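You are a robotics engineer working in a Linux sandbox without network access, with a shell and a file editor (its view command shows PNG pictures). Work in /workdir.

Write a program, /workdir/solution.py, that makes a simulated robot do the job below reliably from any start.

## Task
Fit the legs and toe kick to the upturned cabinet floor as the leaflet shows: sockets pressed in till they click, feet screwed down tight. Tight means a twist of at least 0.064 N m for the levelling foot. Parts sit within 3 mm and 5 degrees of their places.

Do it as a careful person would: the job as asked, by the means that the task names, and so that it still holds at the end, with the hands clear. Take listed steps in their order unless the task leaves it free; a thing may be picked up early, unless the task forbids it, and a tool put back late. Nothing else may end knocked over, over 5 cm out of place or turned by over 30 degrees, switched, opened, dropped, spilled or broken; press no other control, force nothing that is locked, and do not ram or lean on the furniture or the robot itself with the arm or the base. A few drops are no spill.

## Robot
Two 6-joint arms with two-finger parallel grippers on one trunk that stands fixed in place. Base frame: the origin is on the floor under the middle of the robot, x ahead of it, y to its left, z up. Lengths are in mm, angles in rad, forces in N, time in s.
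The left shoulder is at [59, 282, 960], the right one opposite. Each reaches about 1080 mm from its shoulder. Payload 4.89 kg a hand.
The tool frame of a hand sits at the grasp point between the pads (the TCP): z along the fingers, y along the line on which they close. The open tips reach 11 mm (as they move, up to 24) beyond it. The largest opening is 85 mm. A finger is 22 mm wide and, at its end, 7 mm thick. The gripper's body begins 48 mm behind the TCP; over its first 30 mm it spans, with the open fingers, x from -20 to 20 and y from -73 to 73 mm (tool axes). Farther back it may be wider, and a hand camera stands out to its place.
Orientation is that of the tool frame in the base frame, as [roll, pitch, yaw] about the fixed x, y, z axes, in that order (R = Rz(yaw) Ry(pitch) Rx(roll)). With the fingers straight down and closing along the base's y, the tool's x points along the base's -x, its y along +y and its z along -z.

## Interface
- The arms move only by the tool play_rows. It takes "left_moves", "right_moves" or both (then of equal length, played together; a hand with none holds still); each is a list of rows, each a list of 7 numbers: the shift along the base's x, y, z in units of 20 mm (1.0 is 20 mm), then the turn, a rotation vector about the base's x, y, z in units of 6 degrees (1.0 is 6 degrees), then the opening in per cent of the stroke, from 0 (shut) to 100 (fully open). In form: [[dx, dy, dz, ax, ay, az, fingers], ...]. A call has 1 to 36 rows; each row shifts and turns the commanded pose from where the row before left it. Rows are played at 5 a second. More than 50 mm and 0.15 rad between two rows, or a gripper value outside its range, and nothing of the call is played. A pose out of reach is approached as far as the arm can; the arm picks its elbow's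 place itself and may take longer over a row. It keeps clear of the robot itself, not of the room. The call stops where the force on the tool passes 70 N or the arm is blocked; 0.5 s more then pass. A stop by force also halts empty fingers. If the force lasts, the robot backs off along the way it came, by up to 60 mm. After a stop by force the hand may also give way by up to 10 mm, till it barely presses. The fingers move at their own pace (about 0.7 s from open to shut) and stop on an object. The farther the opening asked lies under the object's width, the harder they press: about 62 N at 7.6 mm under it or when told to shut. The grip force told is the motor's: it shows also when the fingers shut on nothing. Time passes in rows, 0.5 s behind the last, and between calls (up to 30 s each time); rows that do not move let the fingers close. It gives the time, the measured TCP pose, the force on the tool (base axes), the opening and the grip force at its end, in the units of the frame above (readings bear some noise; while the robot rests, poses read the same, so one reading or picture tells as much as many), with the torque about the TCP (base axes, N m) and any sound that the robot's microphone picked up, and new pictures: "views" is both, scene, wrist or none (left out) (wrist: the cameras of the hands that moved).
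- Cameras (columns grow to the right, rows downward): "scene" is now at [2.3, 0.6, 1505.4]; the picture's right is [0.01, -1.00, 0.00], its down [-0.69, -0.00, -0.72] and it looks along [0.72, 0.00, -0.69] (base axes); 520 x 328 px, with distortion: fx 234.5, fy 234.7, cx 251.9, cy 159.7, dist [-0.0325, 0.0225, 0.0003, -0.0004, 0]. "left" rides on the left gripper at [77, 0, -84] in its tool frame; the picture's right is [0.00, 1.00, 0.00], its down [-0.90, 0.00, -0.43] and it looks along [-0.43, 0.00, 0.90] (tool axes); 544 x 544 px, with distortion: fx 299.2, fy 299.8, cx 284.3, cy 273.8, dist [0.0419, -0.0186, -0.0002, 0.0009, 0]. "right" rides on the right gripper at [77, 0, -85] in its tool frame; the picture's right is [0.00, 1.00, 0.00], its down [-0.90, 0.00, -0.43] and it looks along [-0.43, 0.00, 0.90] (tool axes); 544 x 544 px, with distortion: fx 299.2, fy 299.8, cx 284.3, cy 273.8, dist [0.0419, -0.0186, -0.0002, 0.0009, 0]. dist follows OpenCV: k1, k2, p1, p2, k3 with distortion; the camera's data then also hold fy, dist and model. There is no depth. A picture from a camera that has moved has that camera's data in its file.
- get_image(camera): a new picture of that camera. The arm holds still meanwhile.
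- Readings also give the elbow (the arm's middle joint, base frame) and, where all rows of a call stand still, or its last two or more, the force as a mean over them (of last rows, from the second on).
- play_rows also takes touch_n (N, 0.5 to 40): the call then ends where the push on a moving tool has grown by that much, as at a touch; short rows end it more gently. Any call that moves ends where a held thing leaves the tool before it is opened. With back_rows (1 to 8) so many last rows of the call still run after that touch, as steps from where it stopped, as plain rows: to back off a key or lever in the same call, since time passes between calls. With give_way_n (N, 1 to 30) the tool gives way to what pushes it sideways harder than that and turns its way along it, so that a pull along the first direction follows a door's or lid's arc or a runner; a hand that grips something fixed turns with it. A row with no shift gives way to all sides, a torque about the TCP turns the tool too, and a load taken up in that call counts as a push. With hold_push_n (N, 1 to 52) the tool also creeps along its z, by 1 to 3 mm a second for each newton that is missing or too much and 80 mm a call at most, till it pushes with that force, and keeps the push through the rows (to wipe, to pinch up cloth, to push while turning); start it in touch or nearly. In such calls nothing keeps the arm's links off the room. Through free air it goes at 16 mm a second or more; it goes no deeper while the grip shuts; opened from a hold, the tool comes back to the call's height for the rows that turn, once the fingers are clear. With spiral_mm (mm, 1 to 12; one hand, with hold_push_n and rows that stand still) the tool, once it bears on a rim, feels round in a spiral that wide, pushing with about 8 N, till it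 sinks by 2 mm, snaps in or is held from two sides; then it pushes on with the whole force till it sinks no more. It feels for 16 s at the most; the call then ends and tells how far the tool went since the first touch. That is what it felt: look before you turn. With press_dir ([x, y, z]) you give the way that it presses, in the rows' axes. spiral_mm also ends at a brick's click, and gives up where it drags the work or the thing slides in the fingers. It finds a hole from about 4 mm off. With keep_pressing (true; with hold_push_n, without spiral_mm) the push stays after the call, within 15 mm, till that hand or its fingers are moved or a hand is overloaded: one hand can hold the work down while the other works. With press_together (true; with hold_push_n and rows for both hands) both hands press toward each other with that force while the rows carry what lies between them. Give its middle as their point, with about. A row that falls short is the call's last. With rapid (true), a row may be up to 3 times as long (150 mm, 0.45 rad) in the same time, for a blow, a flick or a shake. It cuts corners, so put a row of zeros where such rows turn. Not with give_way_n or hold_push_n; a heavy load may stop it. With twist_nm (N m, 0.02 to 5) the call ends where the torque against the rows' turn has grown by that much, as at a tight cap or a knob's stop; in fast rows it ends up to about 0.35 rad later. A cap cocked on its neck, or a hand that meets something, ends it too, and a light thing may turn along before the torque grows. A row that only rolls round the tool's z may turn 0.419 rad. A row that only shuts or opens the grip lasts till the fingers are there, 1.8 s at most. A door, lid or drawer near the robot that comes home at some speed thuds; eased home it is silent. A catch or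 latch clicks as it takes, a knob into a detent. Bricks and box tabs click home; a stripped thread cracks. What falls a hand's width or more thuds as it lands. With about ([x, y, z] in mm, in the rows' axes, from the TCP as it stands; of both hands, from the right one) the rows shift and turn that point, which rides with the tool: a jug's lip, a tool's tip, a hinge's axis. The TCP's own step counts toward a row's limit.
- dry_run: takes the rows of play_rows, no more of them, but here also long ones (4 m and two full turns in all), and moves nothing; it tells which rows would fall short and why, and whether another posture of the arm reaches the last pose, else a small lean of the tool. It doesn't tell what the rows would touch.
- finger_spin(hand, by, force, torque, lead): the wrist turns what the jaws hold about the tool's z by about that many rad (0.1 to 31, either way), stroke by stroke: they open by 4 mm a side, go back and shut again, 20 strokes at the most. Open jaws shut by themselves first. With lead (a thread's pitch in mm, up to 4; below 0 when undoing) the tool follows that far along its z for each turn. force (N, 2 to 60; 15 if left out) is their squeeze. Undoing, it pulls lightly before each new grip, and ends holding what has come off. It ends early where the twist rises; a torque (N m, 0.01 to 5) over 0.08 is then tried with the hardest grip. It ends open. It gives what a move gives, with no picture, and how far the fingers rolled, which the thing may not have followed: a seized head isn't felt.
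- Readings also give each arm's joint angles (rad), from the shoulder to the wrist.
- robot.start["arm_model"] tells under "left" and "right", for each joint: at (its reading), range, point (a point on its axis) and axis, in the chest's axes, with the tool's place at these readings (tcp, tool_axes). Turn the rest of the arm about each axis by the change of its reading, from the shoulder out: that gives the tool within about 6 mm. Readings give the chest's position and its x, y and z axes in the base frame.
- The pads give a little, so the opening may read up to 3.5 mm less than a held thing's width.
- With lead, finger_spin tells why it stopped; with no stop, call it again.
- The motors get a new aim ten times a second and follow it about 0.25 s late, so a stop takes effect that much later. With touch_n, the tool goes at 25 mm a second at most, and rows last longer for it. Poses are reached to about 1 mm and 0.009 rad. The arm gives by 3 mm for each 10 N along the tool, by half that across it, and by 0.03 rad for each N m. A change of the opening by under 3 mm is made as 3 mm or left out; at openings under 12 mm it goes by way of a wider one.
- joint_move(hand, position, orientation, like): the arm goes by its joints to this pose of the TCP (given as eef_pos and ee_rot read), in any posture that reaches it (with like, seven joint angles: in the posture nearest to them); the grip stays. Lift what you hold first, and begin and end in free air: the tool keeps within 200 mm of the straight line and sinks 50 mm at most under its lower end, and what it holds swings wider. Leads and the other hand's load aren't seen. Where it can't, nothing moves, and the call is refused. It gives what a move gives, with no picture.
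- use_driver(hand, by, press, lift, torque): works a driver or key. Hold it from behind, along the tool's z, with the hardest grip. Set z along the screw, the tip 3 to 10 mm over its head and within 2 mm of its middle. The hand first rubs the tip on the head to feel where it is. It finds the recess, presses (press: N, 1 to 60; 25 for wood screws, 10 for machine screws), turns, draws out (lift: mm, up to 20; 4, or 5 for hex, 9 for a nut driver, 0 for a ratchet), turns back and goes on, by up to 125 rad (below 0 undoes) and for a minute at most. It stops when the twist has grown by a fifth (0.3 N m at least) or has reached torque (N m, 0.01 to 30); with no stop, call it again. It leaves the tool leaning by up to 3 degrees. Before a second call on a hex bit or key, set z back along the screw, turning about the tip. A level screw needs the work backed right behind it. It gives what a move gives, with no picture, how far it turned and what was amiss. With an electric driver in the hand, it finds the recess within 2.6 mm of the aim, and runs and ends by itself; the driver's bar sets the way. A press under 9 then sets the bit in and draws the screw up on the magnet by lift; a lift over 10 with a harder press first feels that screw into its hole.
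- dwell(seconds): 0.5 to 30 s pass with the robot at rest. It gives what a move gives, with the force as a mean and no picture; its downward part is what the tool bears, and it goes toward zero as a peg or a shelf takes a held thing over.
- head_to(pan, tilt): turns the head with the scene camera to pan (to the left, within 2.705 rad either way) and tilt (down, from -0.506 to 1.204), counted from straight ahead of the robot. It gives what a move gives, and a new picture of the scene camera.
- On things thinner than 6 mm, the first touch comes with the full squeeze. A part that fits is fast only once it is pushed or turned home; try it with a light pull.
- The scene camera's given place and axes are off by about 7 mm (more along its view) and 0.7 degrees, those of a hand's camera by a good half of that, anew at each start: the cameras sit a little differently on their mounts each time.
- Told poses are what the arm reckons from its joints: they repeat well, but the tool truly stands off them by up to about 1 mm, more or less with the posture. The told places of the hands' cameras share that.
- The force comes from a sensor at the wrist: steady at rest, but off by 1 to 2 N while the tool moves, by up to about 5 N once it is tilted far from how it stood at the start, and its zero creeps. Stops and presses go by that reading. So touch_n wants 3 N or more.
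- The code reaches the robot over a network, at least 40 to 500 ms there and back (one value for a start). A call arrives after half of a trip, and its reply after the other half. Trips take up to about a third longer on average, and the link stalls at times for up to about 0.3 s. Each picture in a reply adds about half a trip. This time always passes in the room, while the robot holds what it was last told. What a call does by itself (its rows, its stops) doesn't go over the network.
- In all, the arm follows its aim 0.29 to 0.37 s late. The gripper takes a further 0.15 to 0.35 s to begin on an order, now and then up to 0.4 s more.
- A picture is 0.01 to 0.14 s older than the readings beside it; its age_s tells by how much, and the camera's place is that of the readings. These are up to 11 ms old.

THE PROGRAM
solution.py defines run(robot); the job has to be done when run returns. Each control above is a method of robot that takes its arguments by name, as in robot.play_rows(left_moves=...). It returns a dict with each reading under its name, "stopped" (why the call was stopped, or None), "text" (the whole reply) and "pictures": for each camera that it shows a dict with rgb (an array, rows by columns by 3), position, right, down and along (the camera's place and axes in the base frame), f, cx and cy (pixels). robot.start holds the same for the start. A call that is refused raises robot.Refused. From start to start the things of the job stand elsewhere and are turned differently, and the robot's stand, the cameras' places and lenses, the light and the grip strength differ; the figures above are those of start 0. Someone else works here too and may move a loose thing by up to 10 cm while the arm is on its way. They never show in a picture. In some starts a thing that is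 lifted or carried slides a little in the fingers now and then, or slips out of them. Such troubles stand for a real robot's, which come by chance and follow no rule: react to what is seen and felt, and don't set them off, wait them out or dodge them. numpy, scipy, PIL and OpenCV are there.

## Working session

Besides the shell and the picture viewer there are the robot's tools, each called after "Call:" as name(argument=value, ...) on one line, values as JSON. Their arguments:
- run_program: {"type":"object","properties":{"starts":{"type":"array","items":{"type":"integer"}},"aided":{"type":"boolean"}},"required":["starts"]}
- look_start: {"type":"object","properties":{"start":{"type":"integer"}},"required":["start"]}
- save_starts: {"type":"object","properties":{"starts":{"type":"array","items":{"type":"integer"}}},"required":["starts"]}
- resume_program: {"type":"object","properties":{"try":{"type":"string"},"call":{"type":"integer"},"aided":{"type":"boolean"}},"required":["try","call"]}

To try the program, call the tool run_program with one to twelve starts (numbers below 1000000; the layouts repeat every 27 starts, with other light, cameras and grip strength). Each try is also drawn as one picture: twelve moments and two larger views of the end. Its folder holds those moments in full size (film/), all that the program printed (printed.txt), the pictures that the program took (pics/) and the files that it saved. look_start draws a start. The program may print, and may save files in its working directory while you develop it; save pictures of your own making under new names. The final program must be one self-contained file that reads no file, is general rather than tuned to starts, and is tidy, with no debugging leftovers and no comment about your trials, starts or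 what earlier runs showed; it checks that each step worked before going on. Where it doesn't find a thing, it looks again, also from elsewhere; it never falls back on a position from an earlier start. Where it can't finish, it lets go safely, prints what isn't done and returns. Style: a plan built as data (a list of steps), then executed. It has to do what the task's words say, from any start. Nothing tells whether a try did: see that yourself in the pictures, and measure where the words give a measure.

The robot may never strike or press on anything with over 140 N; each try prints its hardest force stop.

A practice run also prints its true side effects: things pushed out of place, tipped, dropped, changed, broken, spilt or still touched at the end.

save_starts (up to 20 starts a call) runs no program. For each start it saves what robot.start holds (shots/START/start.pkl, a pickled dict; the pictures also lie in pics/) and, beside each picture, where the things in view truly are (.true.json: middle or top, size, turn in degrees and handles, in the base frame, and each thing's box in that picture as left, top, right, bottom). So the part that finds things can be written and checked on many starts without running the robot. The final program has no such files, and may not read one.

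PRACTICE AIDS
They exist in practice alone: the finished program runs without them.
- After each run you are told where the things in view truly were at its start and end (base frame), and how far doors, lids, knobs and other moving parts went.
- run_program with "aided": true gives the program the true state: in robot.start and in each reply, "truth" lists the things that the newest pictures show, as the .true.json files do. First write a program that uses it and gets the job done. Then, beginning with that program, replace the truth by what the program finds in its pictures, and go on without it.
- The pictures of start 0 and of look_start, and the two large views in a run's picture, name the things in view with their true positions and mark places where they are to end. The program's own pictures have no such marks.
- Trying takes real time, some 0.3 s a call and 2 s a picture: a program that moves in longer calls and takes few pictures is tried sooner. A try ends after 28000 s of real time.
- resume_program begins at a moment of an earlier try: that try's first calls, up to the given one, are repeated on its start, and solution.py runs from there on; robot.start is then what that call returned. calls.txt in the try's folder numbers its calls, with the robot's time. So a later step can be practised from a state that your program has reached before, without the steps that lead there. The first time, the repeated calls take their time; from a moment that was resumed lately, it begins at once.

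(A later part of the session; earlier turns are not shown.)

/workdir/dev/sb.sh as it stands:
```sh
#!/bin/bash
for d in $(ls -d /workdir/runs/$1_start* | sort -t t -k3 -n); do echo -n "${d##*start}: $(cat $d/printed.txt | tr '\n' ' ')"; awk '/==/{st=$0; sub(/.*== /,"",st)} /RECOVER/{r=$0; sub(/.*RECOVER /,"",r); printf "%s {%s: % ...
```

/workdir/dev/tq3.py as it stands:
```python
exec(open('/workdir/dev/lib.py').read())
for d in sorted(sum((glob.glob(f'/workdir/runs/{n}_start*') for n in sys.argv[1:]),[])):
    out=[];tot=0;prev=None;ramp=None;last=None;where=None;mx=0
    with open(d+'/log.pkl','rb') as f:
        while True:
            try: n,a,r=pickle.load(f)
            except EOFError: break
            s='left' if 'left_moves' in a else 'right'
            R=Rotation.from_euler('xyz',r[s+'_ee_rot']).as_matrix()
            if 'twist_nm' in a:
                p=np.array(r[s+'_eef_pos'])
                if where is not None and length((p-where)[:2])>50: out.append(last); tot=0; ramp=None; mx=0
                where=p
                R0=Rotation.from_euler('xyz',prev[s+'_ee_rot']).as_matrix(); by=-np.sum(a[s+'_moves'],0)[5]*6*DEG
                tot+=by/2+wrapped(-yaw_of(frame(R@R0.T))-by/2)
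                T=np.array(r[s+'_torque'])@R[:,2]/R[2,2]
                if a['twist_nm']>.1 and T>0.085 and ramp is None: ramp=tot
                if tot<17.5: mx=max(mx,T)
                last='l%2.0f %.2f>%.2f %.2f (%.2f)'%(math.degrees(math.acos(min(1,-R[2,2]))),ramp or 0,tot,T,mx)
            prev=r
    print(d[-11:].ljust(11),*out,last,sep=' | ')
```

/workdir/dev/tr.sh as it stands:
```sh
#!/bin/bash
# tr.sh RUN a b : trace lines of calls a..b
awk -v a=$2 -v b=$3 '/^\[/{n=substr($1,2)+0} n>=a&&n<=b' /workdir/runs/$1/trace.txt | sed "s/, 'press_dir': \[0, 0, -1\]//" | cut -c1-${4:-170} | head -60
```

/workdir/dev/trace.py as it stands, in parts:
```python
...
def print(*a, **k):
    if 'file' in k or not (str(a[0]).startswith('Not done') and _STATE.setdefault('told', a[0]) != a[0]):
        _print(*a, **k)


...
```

Call:
run_program(starts=[135,136,138,141,142,143,144,146,149,152,153,154])

```text
start 135: the program ran to its end; ended at 1201 s after 363 calls; force stops 0; side effects: none; picture: runs/023_start135/film.png
truly, at the start (base frame, mm): toe kick board middle [825.0, 381.0, 801.0], turned 180.0 degrees; cabinet leg middle [851.0, -424.0, 793.0], turned 47.0 degrees; cabinet leg middle [880.0, -340.0, 793.0], turned -90.0 degrees; cabinet leg middle [787.0, -392.0, 793.0], turned -100.0 degrees; cabinet leg middle [993.0, -330.0, 793.0], turned 96.0 degrees; toe kick clip middle [905.0, 221.0, 766.0], turned -52.0 degrees; toe kick clip middle [923.0, 300.0, 766.0], turned -90.0 degrees; leg socket middle [710.0, 205.0, 770.0], turned -90.0 degrees; levelling foot middle [658.0, -243.0, 768.0], turned 33.0 degrees; leg socket middle [710.0, 300.0, 770.0], turned -90.0 degrees; levelling foot middle [668.0, -401.0, 768.0], turned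 -179.0 degrees; leg socket middle [800.0, 205.0, 770.0], turned -90.0 degrees; levelling foot middle [807.0, -273.0, 768.0], turned -12.0 degrees; leg socket middle [789.0, 317.0, 770.0], turned -157.0 degrees; levelling foot middle [988.0, -419.0, 768.0], turned 2.0 degrees
truly, at the end (base frame, mm): toe kick board middle [763.0, -21.0, 820.0], turned -90.0 degrees; cabinet leg middle [918.0, -124.0, 821.0], turned 27.0 degrees; cabinet leg middle [803.0, 85.0, 821.0], turned -93.0 degrees; cabinet leg middle [918.0, 85.0, 821.0], turned -93.0 degrees; cabinet leg middle [803.0, -124.0, 821.0], turned 87.0 degrees; toe kick clip middle [795.0, -125.0, 815.0], turned -89.0 degrees; toe kick clip middle [797.0, 85.0, 815.0], turned -89.0 degrees; leg socket middle [918.0, -124.0, 778.0], turned -90.0 degrees; levelling foot middle [918.0, 85.0, 866.0], turned 33.0 degrees; levelling foot middle [918.0, -124.0, 866.0], turned -178.0 degrees; leg socket middle [918.0, 85.0, 778.0], turned -90.0 degrees; levelling foot middle [803.0, 85.0, 866.0], turned -18.0 degrees; levelling foot middle [803.0, -124.0, 866.0], turned 3.0 degrees; cabinet face frame middle [432.0, 892.0, 834.0], turned -177.0 degrees; cabinet hinge middle [732.0, 792.0, 835.0], turned 179.0 degrees; cabinet hinge carton middle [770.0, 830.0, 832.0], turned 180.0 degrees

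start 136: the program ran to its end; ended at 1048 s after 337 calls; force stops 1, the hardest at 70 N; side effects: none; picture: runs/023_start136/film.png
truly, at the start (base frame, mm): toe kick board middle [775.0, 431.0, 801.0], turned 180.0 degrees; cabinet leg middle [938.0, -218.0, 793.0], turned -173.0 degrees; cabinet leg middle [830.0, -290.0, 793.0], turned -90.0 degrees; cabinet leg middle [906.0, -386.0, 793.0], turned -95.0 degrees; cabinet leg middle [835.0, -348.0, 793.0], turned 64.0 degrees; toe kick clip middle [856.0, 249.0, 766.0], turned 66.0 degrees; toe kick clip middle [938.0, 324.0, 766.0], turned -107.0 degrees; leg socket middle [612.0, 253.0, 770.0], turned -12.0 degrees; levelling foot middle [652.0, -291.0, 768.0], turned 44.0 degrees; leg socket middle [660.0, 350.0, 770.0], turned -90.0 degrees; levelling foot middle [737.0, -383.0, 768.0], turned -40.0 degrees; leg socket middle [776.0, 246.0, 770.0], turned 0.0 degrees; levelling foot middle [738.0, -176.0, 768.0], turned -3.0 degrees; leg socket middle [768.0, 481.0, 760.0], turned -177.0 degrees; levelling foot middle [946.0, -287.0, 768.0], turned -126.0 degrees; cabinet floor panel middle [775.0, 30.0, 759.0], turned -90.0 degrees
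truly, at the end (base frame, mm): toe kick board middle [715.0, 30.0, 820.0], turned -90.0 degrees; cabinet leg middle [871.0, 134.0, 821.0], turned -94.0 degrees; cabinet leg middle [756.0, 135.0, 821.0], turned -34.0 degrees; cabinet leg middle [869.0, -76.0, 821.0], turned -94.0 degrees; cabinet leg middle [754.0, -75.0, 821.0], turned 87.0 degrees; toe kick clip middle [749.0, 135.0, 815.0], turned -90.0 degrees; toe kick clip middle [748.0, -75.0, 815.0], turned -90.0 degrees; leg socket middle [869.0, -76.0, 778.0], turned -91.0 degrees; levelling foot middle [756.0, 135.0, 866.0], turned 45.0 degrees; levelling foot middle [869.0, -75.0, 866.0], turned -38.0 degrees; leg socket middle [871.0, 134.0, 778.0], turned 89.0 degrees; levelling foot middle [871.0, 134.0, 866.0], turned -6.0 degrees; levelling foot middle [754.0, -75.0, 866.0], turned -122.0 degrees; cabinet face frame middle [383.0, 942.0, 834.0], turned -177.0 degrees; cabinet hinge carton middle [720.0, 880.0, 832.0], turned 180.0 degrees; cabinet hinge middle [760.0, 843.0, 835.0], turned -176.0 degrees

start 138: the program ran to its end; ended at 1315 s after 383 calls; force stops 0; side effects: none; picture: runs/023_start138/film.png
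truly, at the start (base frame, mm): toe kick board middle [825.0, 381.0, 801.0], turned 180.0 degrees; cabinet leg middle [908.0, -433.0, 793.0], turned -62.0 degrees; cabinet leg middle [915.0, -378.0, 793.0], turned 59.0 degrees; cabinet leg middle [921.0, -214.0, 792.0], turned 42.0 degrees; cabinet leg middle [782.0, -399.0, 793.0], turned 31.0 degrees; toe kick clip middle [890.0, 199.0, 766.0], turned 32.0 degrees; toe kick clip middle [1005.0, 228.0, 765.0], turned 100.0 degrees; leg socket middle [674.0, 189.0, 770.0], turned -127.0 degrees; levelling foot middle [659.0, -240.0, 768.0], turned -172.0 degrees; leg socket middle [710.0, 300.0, 770.0], turned -90.0 degrees; levelling foot middle [730.0, -315.0, 768.0], turned 88.0 degrees; leg socket middle [800.0, 205.0, 770.0], turned -90.0 degrees; levelling foot middle [790.0, -250.0, 768.0], turned -90.0 degrees; leg socket middle [800.0, 300.0, 770.0], turned -90.0 degrees; levelling foot middle [708.0, -411.0, 768.0], turned -14.0 degrees; cabinet floor panel middle [825.0, -20.0, 759.0], turned -90.0 degrees
truly, at the end (base frame, mm): toe kick board middle [765.0, -21.0, 820.0], turned -90.0 degrees; cabinet leg middle [806.0, 84.0, 821.0], turned -91.0 degrees; cabinet leg middle [806.0, -127.0, 821.0], turned 87.0 degrees; cabinet leg middle [921.0, -126.0, 821.0], turned 27.0 degrees; cabinet leg middle [921.0, 83.0, 821.0], turned 87.0 degrees; toe kick clip middle [799.0, -126.0, 815.0], turned -91.0 degrees; toe kick clip middle [798.0, 84.0, 815.0], turned -91.0 degrees; leg socket middle [921.0, -126.0, 778.0], turned -90.0 degrees; levelling foot middle [921.0, 83.0, 866.0], turned -169.0 degrees; levelling foot middle [921.0, -126.0, 866.0], turned 113.0 degrees; leg socket middle [921.0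, 83.0, 778.0], turned -90.0 degrees; levelling foot middle [806.0, -127.0, 866.0], turned -98.0 degrees; levelling foot middle [806.0, 84.0, 866.0], turned 8.0 degrees; cabinet face frame middle [432.0, 892.0, 834.0], turned -177.0 degrees; cabinet hinge middle [732.0, 792.0, 835.0], turned 179.0 degrees; cabinet hinge carton middle [770.0, 830.0, 832.0], turned 180.0 degrees

start 141: the program ran to its end; ended at 1213 s after 365 calls; force stops 0; side effects: none; picture: runs/023_start141/film.png
truly, at the start (base frame, mm): toe kick board middle [825.0, 331.0, 801.0], turned 180.0 degrees; cabinet leg middle [688.0, -448.0, 793.0], turned 141.0 degrees; cabinet leg middle [880.0, -390.0, 793.0], turned -90.0 degrees; cabinet leg middle [900.0, -439.0, 793.0], turned -9.0 degrees; cabinet leg middle [951.0, -253.0, 792.0], turned -105.0 degrees; toe kick clip middle [973.0, 131.0, 766.0], turned -179.0 degrees; toe kick clip middle [965.0, 216.0, 766.0], turned 95.0 degrees; leg socket middle [710.0, 155.0, 770.0], turned -90.0 degrees; levelling foot middle [678.0, -361.0, 768.0], turned -19.0 degrees; leg socket middle [710.0, 250.0, 770.0], turned -90.0 degrees; levelling foot middle [814.0, -466.0, 768.0], turned 28.0 degrees; leg socket middle [866.0, 155.0, 769.0], turned -21.0 degrees; levelling foot middle [790.0, -300.0, 768.0], turned -90.0 degrees; leg socket middle [800.0, 250.0, 770.0], turned -90.0 degrees; levelling foot middle [1015.0, -397.0, 764.0], turned 113.0 degrees; cabinet floor panel middle [825.0, -70.0, 759.0], turned -90.0 degrees
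truly, at the end (base frame, mm): toe kick board middle [766.0, -70.0, 820.0], turned -90.0 degrees; cabinet leg middle [921.0, 35.0, 821.0], turned 147.0 degrees; cabinet leg middle [921.0, -175.0, 821.0], turned -93.0 degrees; cabinet leg middle [806.0, 35.0, 821.0], turned 28.0 degrees; cabinet leg middle [805.0, -174.0, 822.0], turned -93.0 degrees; toe kick clip middle [799.0, -174.0, 815.0], turned -90.0 degrees; toe kick clip middle [799.0, 35.0, 815.0], turned -90.0 degrees; leg socket middle [921.0, -175.0, 778.0], turned -90.0 degrees; levelling foot middle [921.0, 36.0, 866.0], turned 9.0 degrees; levelling foot middle [806.0, 35.0, 866.0], turned 25.0 degrees; leg socket middle [921.0, 35.0, 778.0], turned -90.0 degrees; levelling foot middle [921.0, -175.0, 866.0], turned -89.0 degrees; levelling foot middle [805.0, -174.0, 866.0], turned 105.0 degrees; cabinet face frame middle [432.0, 842.0, 834.0], turned -177.0 degrees; cabinet hinge middle [732.0, 742.0, 835.0], turned 179.0 degrees; cabinet hinge carton middle [770.0, 780.0, 832.0], turned 180.0 degrees

start 142: the program ran to its end; ended at 1192 s after 352 calls; force stops 0; side effects: none; picture: runs/023_start142/film.png
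truly, at the start (base frame, mm): toe kick board middle [775.0, 331.0, 801.0], turned 180.0 degrees; cabinet leg middle [641.0, -318.0, 793.0], turned -177.0 degrees; cabinet leg middle [792.0, -361.0, 793.0], turned -15.0 degrees; cabinet leg middle [942.0, -325.0, 793.0], turned 111.0 degrees; cabinet leg middle [900.0, -454.0, 793.0], turned -23.0 degrees; toe kick clip middle [876.0, 137.0, 766.0], turned 101.0 degrees; toe kick clip middle [946.0, 265.0, 766.0], turned -46.0 degrees; leg socket middle [675.0, 168.0, 770.0], turned 33.0 degrees; levelling foot middle [819.0, -449.0, 768.0], turned -176.0 degrees; leg socket middle [660.0, 250.0, 770.0], turned -90.0 degrees; levelling foot middle [716.0, -402.0, 768.0], turned 64.0 degrees; leg socket middle [770.0, 162.0, 770.0], turned -135.0 degrees; levelling foot middle [756.0, -268.0, 768.0], turned 32.0 degrees; leg socket middle [750.0, 250.0, 770.0], turned -90.0 degrees; levelling foot middle [728.0, -485.0, 768.0], turned 27.0 degrees; cabinet floor panel middle [775.0, -70.0, 759.0], turned -90.0 degrees
truly, at the end (base frame, mm): toe kick board middle [714.0, -71.0, 820.0], turned -90.0 degrees; cabinet leg middle [870.0, 34.0, 821.0], turned -153.0 degrees; cabinet leg middle [870.0, -175.0, 821.0], turned -33.0 degrees; cabinet leg middle [755.0, -176.0, 821.0], turned 89.0 degrees; cabinet leg middle [754.0, 34.0, 821.0], turned -30.0 degrees; toe kick clip middle [747.0, 34.0, 815.0], turned -90.0 degrees; toe kick clip middle [748.0, -176.0, 815.0], turned -90.0 degrees; leg socket middle [870.0, -175.0, 778.0], turned 90.0 degrees; levelling foot middle [755.0, -176.0, 866.0], turned -179.0 degrees; leg socket middle [755.0, -176.0, 778.0], turned -90.0 degrees; levelling foot middle [870.0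, 34.0, 866.0], turned 114.0 degrees; leg socket middle [870.0, 34.0, 778.0], turned -90.0 degrees; levelling foot middle [754.0, 34.0, 866.0], turned 31.0 degrees; levelling foot middle [870.0, -175.0, 866.0], turned 28.0 degrees; cabinet face frame middle [382.0, 842.0, 834.0], turned -177.0 degrees; cabinet hinge middle [682.0, 742.0, 835.0], turned 179.0 degrees

start 143: the program ran to its end; ended at 1057 s after 343 calls; force stops 0; side effects: none; picture: runs/023_start143/film.png
truly, at the start (base frame, mm): toe kick board middle [775.0, 331.0, 801.0], turned 180.0 degrees; cabinet leg middle [834.0, -264.0, 792.0], turned 159.0 degrees; cabinet leg middle [830.0, -390.0, 793.0], turned -90.0 degrees; cabinet leg middle [921.0, -465.0, 793.0], turned 124.0 degrees; cabinet leg middle [818.0, -483.0, 793.0], turned 71.0 degrees; toe kick clip middle [859.0, 144.0, 766.0], turned -60.0 degrees; toe kick clip middle [957.0, 227.0, 765.0], turned 43.0 degrees; leg socket middle [660.0, 155.0, 770.0], turned -90.0 degrees; levelling foot middle [644.0, -375.0, 768.0], turned -117.0 degrees; leg socket middle [660.0, 250.0, 770.0], turned -90.0 degrees; levelling foot middle [631.0, -475.0, 768.0], turned 59.0 degrees; leg socket middle [750.0, 155.0, 770.0], turned -90.0 degrees; levelling foot middle [968.0, -349.0, 763.0], turned -139.0 degrees; leg socket middle [750.0, 250.0, 770.0], turned -90.0 degrees; levelling foot middle [727.0, -434.0, 768.0], turned 153.0 degrees; cabinet floor panel middle [775.0, -70.0, 759.0], turned -90.0 degrees
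truly, at the end (base frame, mm): toe kick board middle [716.0, -71.0, 820.0], turned -90.0 degrees; cabinet leg middle [755.0, 34.0, 821.0], turned 148.0 degrees; cabinet leg middle [871.0, -175.0, 821.0], turned -93.0 degrees; cabinet leg middle [756.0, -175.0, 821.0], turned 147.0 degrees; cabinet leg middle [870.0, 35.0, 821.0], turned 87.0 degrees; toe kick clip middle [748.0, -175.0, 815.0], turned -90.0 degrees; toe kick clip middle [748.0, 34.0, 815.0], turned -90.0 degrees; leg socket middle [871.0, -175.0, 778.0], turned -90.0 degrees; levelling foot middle [870.0, 35.0, 866.0], turned -92.0 degrees; leg socket middle [756.0, -175.0, 778.0], turned -90.0 degrees; levelling foot middle [871.0, -174.0, 866.0], turned 60.0 degrees; leg socket middle [870.0, 35.0, 778.0], turned -90.0 degrees; levelling foot middle [756.0, -175.0, 866.0], turned -138.0 degrees; levelling foot middle [755.0, 34.0, 866.0], turned 146.0 degrees; cabinet face frame middle [382.0, 842.0, 834.0], turned -177.0 degrees; cabinet hinge middle [682.0, 742.0, 835.0], turned 179.0 degrees

start 144: the program ran to its end; ended at 1078 s after 356 calls; force stops 0; side effects: none; picture: runs/023_start144/film.png
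truly, at the start (base frame, mm): toe kick board middle [775.0, 331.0, 801.0], turned 180.0 degrees; cabinet leg middle [759.0, -453.0, 793.0], turned -167.0 degrees; cabinet leg middle [830.0, -390.0, 793.0], turned -90.0 degrees; cabinet leg middle [692.0, -480.0, 793.0], turned 38.0 degrees; cabinet leg middle [659.0, -394.0, 793.0], turned 41.0 degrees; toe kick clip middle [850.0, 163.0, 766.0], turned -93.0 degrees; toe kick clip middle [927.0, 270.0, 766.0], turned -176.0 degrees; leg socket middle [648.0, 169.0, 770.0], turned 178.0 degrees; levelling foot middle [864.0, -467.0, 768.0], turned 95.0 degrees; leg socket middle [660.0, 250.0, 770.0], turned -90.0 degrees; levelling foot middle [686.0, -269.0, 768.0], turned 116.0 degrees; leg socket middle [729.0, 138.0, 770.0], turned -10.0 degrees; levelling foot middle [966.0, -464.0, 764.0], turned 169.0 degrees; leg socket middle [775.0, 252.0, 770.0], turned -1.0 degrees; levelling foot middle [724.0, -370.0, 768.0], turned 10.0 degrees; cabinet floor panel middle [775.0, -70.0, 759.0], turned -90.0 degrees
truly, at the end (base frame, mm): toe kick board middle [717.0, -69.0, 820.0], turned -90.0 degrees; cabinet leg middle [870.0, 35.0, 821.0], turned -152.0 degrees; cabinet leg middle [756.0, -175.0, 822.0], turned -91.0 degrees; cabinet leg middle [870.0, -175.0, 821.0], turned 27.0 degrees; cabinet leg middle [756.0, 35.0, 821.0], turned 30.0 degrees; toe kick clip middle [749.0, -175.0, 815.0], turned -90.0 degrees; toe kick clip middle [749.0, 35.0, 815.0], turned -90.0 degrees; leg socket middle [870.0, -175.0, 778.0], turned 90.0 degrees; levelling foot middle [756.0, 35.0, 866.0], turned 93.0 degrees; levelling foot middle [870.0, -174.0, 866.0], turned 117.0 degrees; leg socket middle [755.0,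 -175.0, 778.0], turned -90.0 degrees; levelling foot middle [756.0, -176.0, 866.0], turned 165.0 degrees; leg socket middle [870.0, 35.0, 778.0], turned -90.0 degrees; levelling foot middle [870.0, 35.0, 866.0], turned 40.0 degrees; cabinet face frame middle [382.0, 842.0, 834.0], turned -177.0 degrees; cabinet hinge middle [682.0, 742.0, 835.0], turned 179.0 degrees

start 146: the program ran to its end; ended at 1428 s after 435 calls; force stops 0; side effects: none; picture: runs/023_start146/film.png
truly, at the start (base frame, mm): toe kick board middle [775.0, 331.0, 801.0], turned 180.0 degrees; cabinet leg middle [912.0, -263.0, 792.0], turned -60.0 degrees; cabinet leg middle [793.0, -392.0, 793.0], turned -44.0 degrees; cabinet leg middle [939.0, -321.0, 793.0], turned -41.0 degrees; cabinet leg middle [607.0, -302.0, 793.0], turned 177.0 degrees; toe kick clip middle [901.0, 133.0, 766.0], turned 137.0 degrees; toe kick clip middle [873.0, 250.0, 766.0], turned -90.0 degrees; leg socket middle [697.0, 125.0, 769.0], turned 66.0 degrees; levelling foot middle [714.0, -369.0, 768.0], turned 87.0 degrees; leg socket middle [617.0, 222.0, 769.0], turned 81.0 degrees; levelling foot middle [637.0, -441.0, 768.0], turned -91.0 degrees; leg socket middle [792.0, 136.0, 770.0], turned 162.0 degrees; levelling foot middle [885.0, -483.0, 768.0], turned -56.0 degrees; leg socket middle [750.0, 250.0, 770.0], turned -90.0 degrees; levelling foot middle [742.0, -265.0, 768.0], turned -158.0 degrees
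truly, at the end (base frame, mm): toe kick board middle [719.0, -73.0, 820.0], turned -90.0 degrees; cabinet leg middle [757.0, 33.0, 821.0], turned -31.0 degrees; cabinet leg middle [873.0, -176.0, 821.0], turned -33.0 degrees; cabinet leg middle [758.0, -177.0, 821.0], turned -31.0 degrees; cabinet leg middle [872.0, 33.0, 821.0], turned -153.0 degrees; toe kick clip middle [751.0, 33.0, 815.0], turned -90.0 degrees; toe kick clip middle [751.0, -177.0, 815.0], turned -90.0 degrees; leg socket middle [873.0, -176.0, 778.0], turned 90.0 degrees; levelling foot middle [873.0, -176.0, 866.0], turned 87.0 degrees; leg socket middle [758.0, -177.0, 778.0], turned 90.0 degrees; levelling foot middle [872.0, 33.0, 866.0], turned -58.0 degrees; leg socket middle [872.0, 33.0, 778.0], turned 90.0 degrees; levelling foot middle [757.0, 33.0, 866.0], turned -54.0 degrees; levelling foot middle [758.0, -176.0, 866.0], turned -151.0 degrees; cabinet face frame middle [382.0, 842.0, 834.0], turned -177.0 degrees; cabinet hinge middle [682.0, 742.0, 835.0], turned 179.0 degrees

start 149: the program ran to its end; ended at 1251 s after 413 calls; force stops 0; side effects: none; picture: runs/023_start149/film.png
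truly, at the start (base frame, mm): toe kick board middle [775.0, 431.0, 801.0], turned 180.0 degrees; cabinet leg middle [836.0, -380.0, 793.0], turned 55.0 degrees; cabinet leg middle [830.0, -290.0, 793.0], turned -90.0 degrees; cabinet leg middle [841.0, -164.0, 792.0], turned 27.0 degrees; cabinet leg middle [779.0, -232.0, 793.0], turned 21.0 degrees; toe kick clip middle [917.0, 225.0, 766.0], turned 57.0 degrees; toe kick clip middle [912.0, 329.0, 766.0], turned -21.0 degrees; leg socket middle [660.0, 255.0, 770.0], turned -90.0 degrees; levelling foot middle [631.0, -202.0, 768.0], turned 1.0 degrees; leg socket middle [660.0, 350.0, 770.0], turned -90.0 degrees; levelling foot middle [711.0, -250.0, 768.0], turned 149.0 degrees; leg socket middle [586.0, 185.0, 760.0], turned 86.0 degrees; levelling foot middle [686.0, -362.0, 768.0], turned -160.0 degrees; leg socket middle [759.0, 367.0, 770.0], turned -87.0 degrees; levelling foot middle [965.0, -338.0, 764.0], turned 171.0 degrees; cabinet floor panel middle [775.0, 30.0, 759.0], turned -90.0 degrees
truly, at the end (base frame, mm): toe kick board middle [715.0, 30.0, 820.0], turned -90.0 degrees; cabinet leg middle [756.0, -75.0, 821.0], turned 90.0 degrees; cabinet leg middle [755.0, 135.0, 821.0], turned -92.0 degrees; cabinet leg middle [870.0, -74.0, 821.0], turned 27.0 degrees; cabinet leg middle [870.0, 135.0, 821.0], turned 28.0 degrees; toe kick clip middle [749.0, 135.0, 815.0], turned -90.0 degrees; toe kick clip middle [749.0, -75.0, 815.0], turned -90.0 degrees; leg socket middle [870.0, -74.0, 778.0], turned -90.0 degrees; levelling foot middle [870.0, 135.0, 866.0], turned 10.0 degrees; leg socket middle [870.0, 135.0, 778.0], turned -90.0 degrees; levelling foot middle [755.0, 135.0,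 866.0], turned 145.0 degrees; levelling foot middle [870.0, -74.0, 866.0], turned -165.0 degrees; levelling foot middle [756.0, -75.0, 866.0], turned 166.0 degrees; cabinet face frame middle [383.0, 942.0, 834.0], turned -177.0 degrees; cabinet hinge carton middle [720.0, 880.0, 832.0], turned 180.0 degrees; cabinet hinge middle [760.0, 843.0, 835.0], turned -176.0 degrees

start 152: the program ran to its end; ended at 1200 s after 356 calls; force stops 0; side effects: none; picture: runs/023_start152/film.png
truly, at the start (base frame, mm): toe kick board middle [775.0, 431.0, 801.0], turned 180.0 degrees; cabinet leg middle [943.0, -351.0, 793.0], turned 68.0 degrees; cabinet leg middle [830.0, -290.0, 793.0], turned -90.0 degrees; cabinet leg middle [900.0, -200.0, 793.0], turned -90.0 degrees; cabinet leg middle [1020.0, -246.0, 756.0], turned 97.0 degrees; toe kick clip middle [873.0, 255.0, 766.0], turned -90.0 degrees; toe kick clip middle [862.0, 336.0, 766.0], turned 56.0 degrees; leg socket middle [660.0, 255.0, 770.0], turned -90.0 degrees; levelling foot middle [860.0, -375.0, 768.0], turned -74.0 degrees; leg socket middle [588.0, 343.0, 765.0], turned 111.0 degrees; levelling foot middle [653.0, -243.0, 768.0], turned -158.0 degrees; leg socket middle [772.0, 289.0, 770.0], turned 38.0 degrees; levelling foot middle [631.0, -344.0, 768.0], turned 131.0 degrees; leg socket middle [959.0, 359.0, 764.0], turned 62.0 degrees; levelling foot middle [741.0, -235.0, 768.0], turned -171.0 degrees; cabinet floor panel middle [775.0, 30.0, 759.0], turned -90.0 degrees
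truly, at the end (base frame, mm): toe kick board middle [717.0, 29.0, 820.0], turned -90.0 degrees; cabinet leg middle [756.0, 134.0, 821.0], turned 87.0 degrees; cabinet leg middle [871.0, -75.0, 821.0], turned -93.0 degrees; cabinet leg middle [871.0, 134.0, 821.0], turned -33.0 degrees; cabinet leg middle [756.0, -75.0, 821.0], turned 27.0 degrees; toe kick clip middle [750.0, -75.0, 815.0], turned -90.0 degrees; toe kick clip middle [749.0, 134.0, 815.0], turned -90.0 degrees; leg socket middle [871.0, -75.0, 778.0], turned -90.0 degrees; levelling foot middle [756.0, 134.0, 866.0], turned -76.0 degrees; levelling foot middle [871.0, 134.0, 866.0], turned -157.0 degrees; leg socket middle [871.0, 134.0, 778.0], turned 90.0 degrees; levelling foot middle [871.0, -75.0, 866.0], turned 128.0 degrees; levelling foot middle [756.0, -75.0, 866.0], turned -173.0 degrees; cabinet face frame middle [383.0, 942.0, 834.0], turned -177.0 degrees; cabinet hinge carton middle [720.0, 880.0, 832.0], turned 180.0 degrees; cabinet hinge middle [760.0, 843.0, 835.0], turned -176.0 degrees

start 153: the program ran to its end; ended at 1133 s after 361 calls; force stops 0; side effects: none; picture: runs/023_start153/film.png
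truly, at the start (base frame, mm): toe kick board middle [825.0, 431.0, 801.0], turned 180.0 degrees; cabinet leg middle [698.0, -368.0, 793.0], turned -78.0 degrees; cabinet leg middle [880.0, -290.0, 793.0], turned -90.0 degrees; cabinet leg middle [836.0, -357.0, 793.0], turned 163.0 degrees; cabinet leg middle [945.0, -354.0, 793.0], turned -134.0 degrees; toe kick clip middle [897.0, 252.0, 766.0], turned -26.0 degrees; toe kick clip middle [1014.0, 365.0, 763.0], turned -69.0 degrees; leg socket middle [660.0, 237.0, 769.0], turned 106.0 degrees; levelling foot middle [672.0, -178.0, 768.0], turned 67.0 degrees; leg socket middle [710.0, 350.0, 770.0], turned -90.0 degrees; levelling foot middle [757.0, -282.0, 768.0], turned -86.0 degrees; leg socket middle [753.0, 264.0, 770.0], turned 156.0 degrees; levelling foot middle [798.0, -160.0, 768.0], turned -172.0 degrees; leg socket middle [786.0, 351.0, 770.0], turned 4.0 degrees; levelling foot middle [763.0, -390.0, 768.0], turned 116.0 degrees
truly, at the end (base frame, mm): toe kick board middle [766.0, 30.0, 820.0], turned -90.0 degrees; cabinet leg middle [921.0, 135.0, 821.0], turned -33.0 degrees; cabinet leg middle [806.0, 135.0, 821.0], turned -33.0 degrees; cabinet leg middle [920.0, -75.0, 821.0], turned 147.0 degrees; cabinet leg middle [805.0, -75.0, 821.0], turned -153.0 degrees; toe kick clip middle [799.0, -75.0, 815.0], turned -90.0 degrees; toe kick clip middle [800.0, 135.0, 815.0], turned -90.0 degrees; leg socket middle [920.0, -75.0, 778.0], turned 90.0 degrees; levelling foot middle [921.0, 135.0, 866.0], turned 67.0 degrees; levelling foot middle [920.0, -75.0, 866.0], turned -83.0 degrees; leg socket middle [921.0, 135.0, 778.0], turned 90.0 degrees; levelling foot middle [805.0, -75.0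, 866.0], turned -175.0 degrees; levelling foot middle [806.0, 135.0, 866.0], turned 147.0 degrees; cabinet face frame middle [433.0, 942.0, 834.0], turned -177.0 degrees; cabinet hinge middle [732.0, 842.0, 835.0], turned 179.0 degrees

start 154: the program ran to its end; ended at 1082 s after 340 calls; force stops 0; side effects: none; picture: runs/023_start154/film.png
truly, at the start (base frame, mm): toe kick board middle [775.0, 381.0, 801.0], turned 180.0 degrees; cabinet leg middle [645.0, -314.0, 793.0], turned 118.0 degrees; cabinet leg middle [830.0, -340.0, 793.0], turned -90.0 degrees; cabinet leg middle [796.0, -217.0, 792.0], turned -141.0 degrees; cabinet leg middle [890.0, -202.0, 792.0], turned -94.0 degrees; toe kick clip middle [897.0, 176.0, 766.0], turned 117.0 degrees; toe kick clip middle [873.0, 300.0, 766.0], turned -90.0 degrees; leg socket middle [605.0, 220.0, 765.0], turned 179.0 degrees; levelling foot middle [734.0, -436.0, 768.0], turned -72.0 degrees; leg socket middle [944.0, 287.0, 769.0], turned -103.0 degrees; levelling foot middle [747.0, -336.0, 768.0], turned -143.0 degrees; leg socket middle [750.0, 205.0, 770.0], turned -90.0 degrees; levelling foot middle [646.0, -402.0, 768.0], turned 85.0 degrees; leg socket middle [750.0, 300.0, 770.0], turned -90.0 degrees; levelling foot middle [929.0, -430.0, 768.0], turned -12.0 degrees; cabinet floor panel middle [775.0, -20.0, 759.0], turned -90.0 degrees
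truly, at the end (base frame, mm): toe kick board middle [716.0, -21.0, 820.0], turned -89.0 degrees; cabinet leg middle [870.0, 85.0, 821.0], turned 148.0 degrees; cabinet leg middle [755.0, 85.0, 821.0], turned -92.0 degrees; cabinet leg middle [870.0, -125.0, 821.0], turned -153.0 degrees; cabinet leg middle [756.0, -126.0, 821.0], turned -91.0 degrees; toe kick clip middle [748.0, 85.0, 815.0], turned -89.0 degrees; toe kick clip middle [749.0, -126.0, 815.0], turned -89.0 degrees; leg socket middle [870.0, -125.0, 778.0], turned 90.0 degrees; levelling foot middle [870.0, -125.0, 866.0], turned -79.0 degrees; levelling foot middle [755.0, 85.0, 866.0], turned -145.0 degrees; leg socket middle [870.0, 85.0, 778.0], turned -90.0 degrees; levelling foot middle [870.0, 85.0, 866.0], turned 111.0 degrees; levelling foot middle [756.0, -126.0, 866.0], turned -13.0 degrees; cabinet face frame middle [382.0, 892.0, 834.0], turned -177.0 degrees; cabinet hinge middle [682.0, 792.0, 835.0], turned 179.0 degrees; cabinet hinge carton middle [720.0, 830.0, 832.0], turned 180.0 degrees
```

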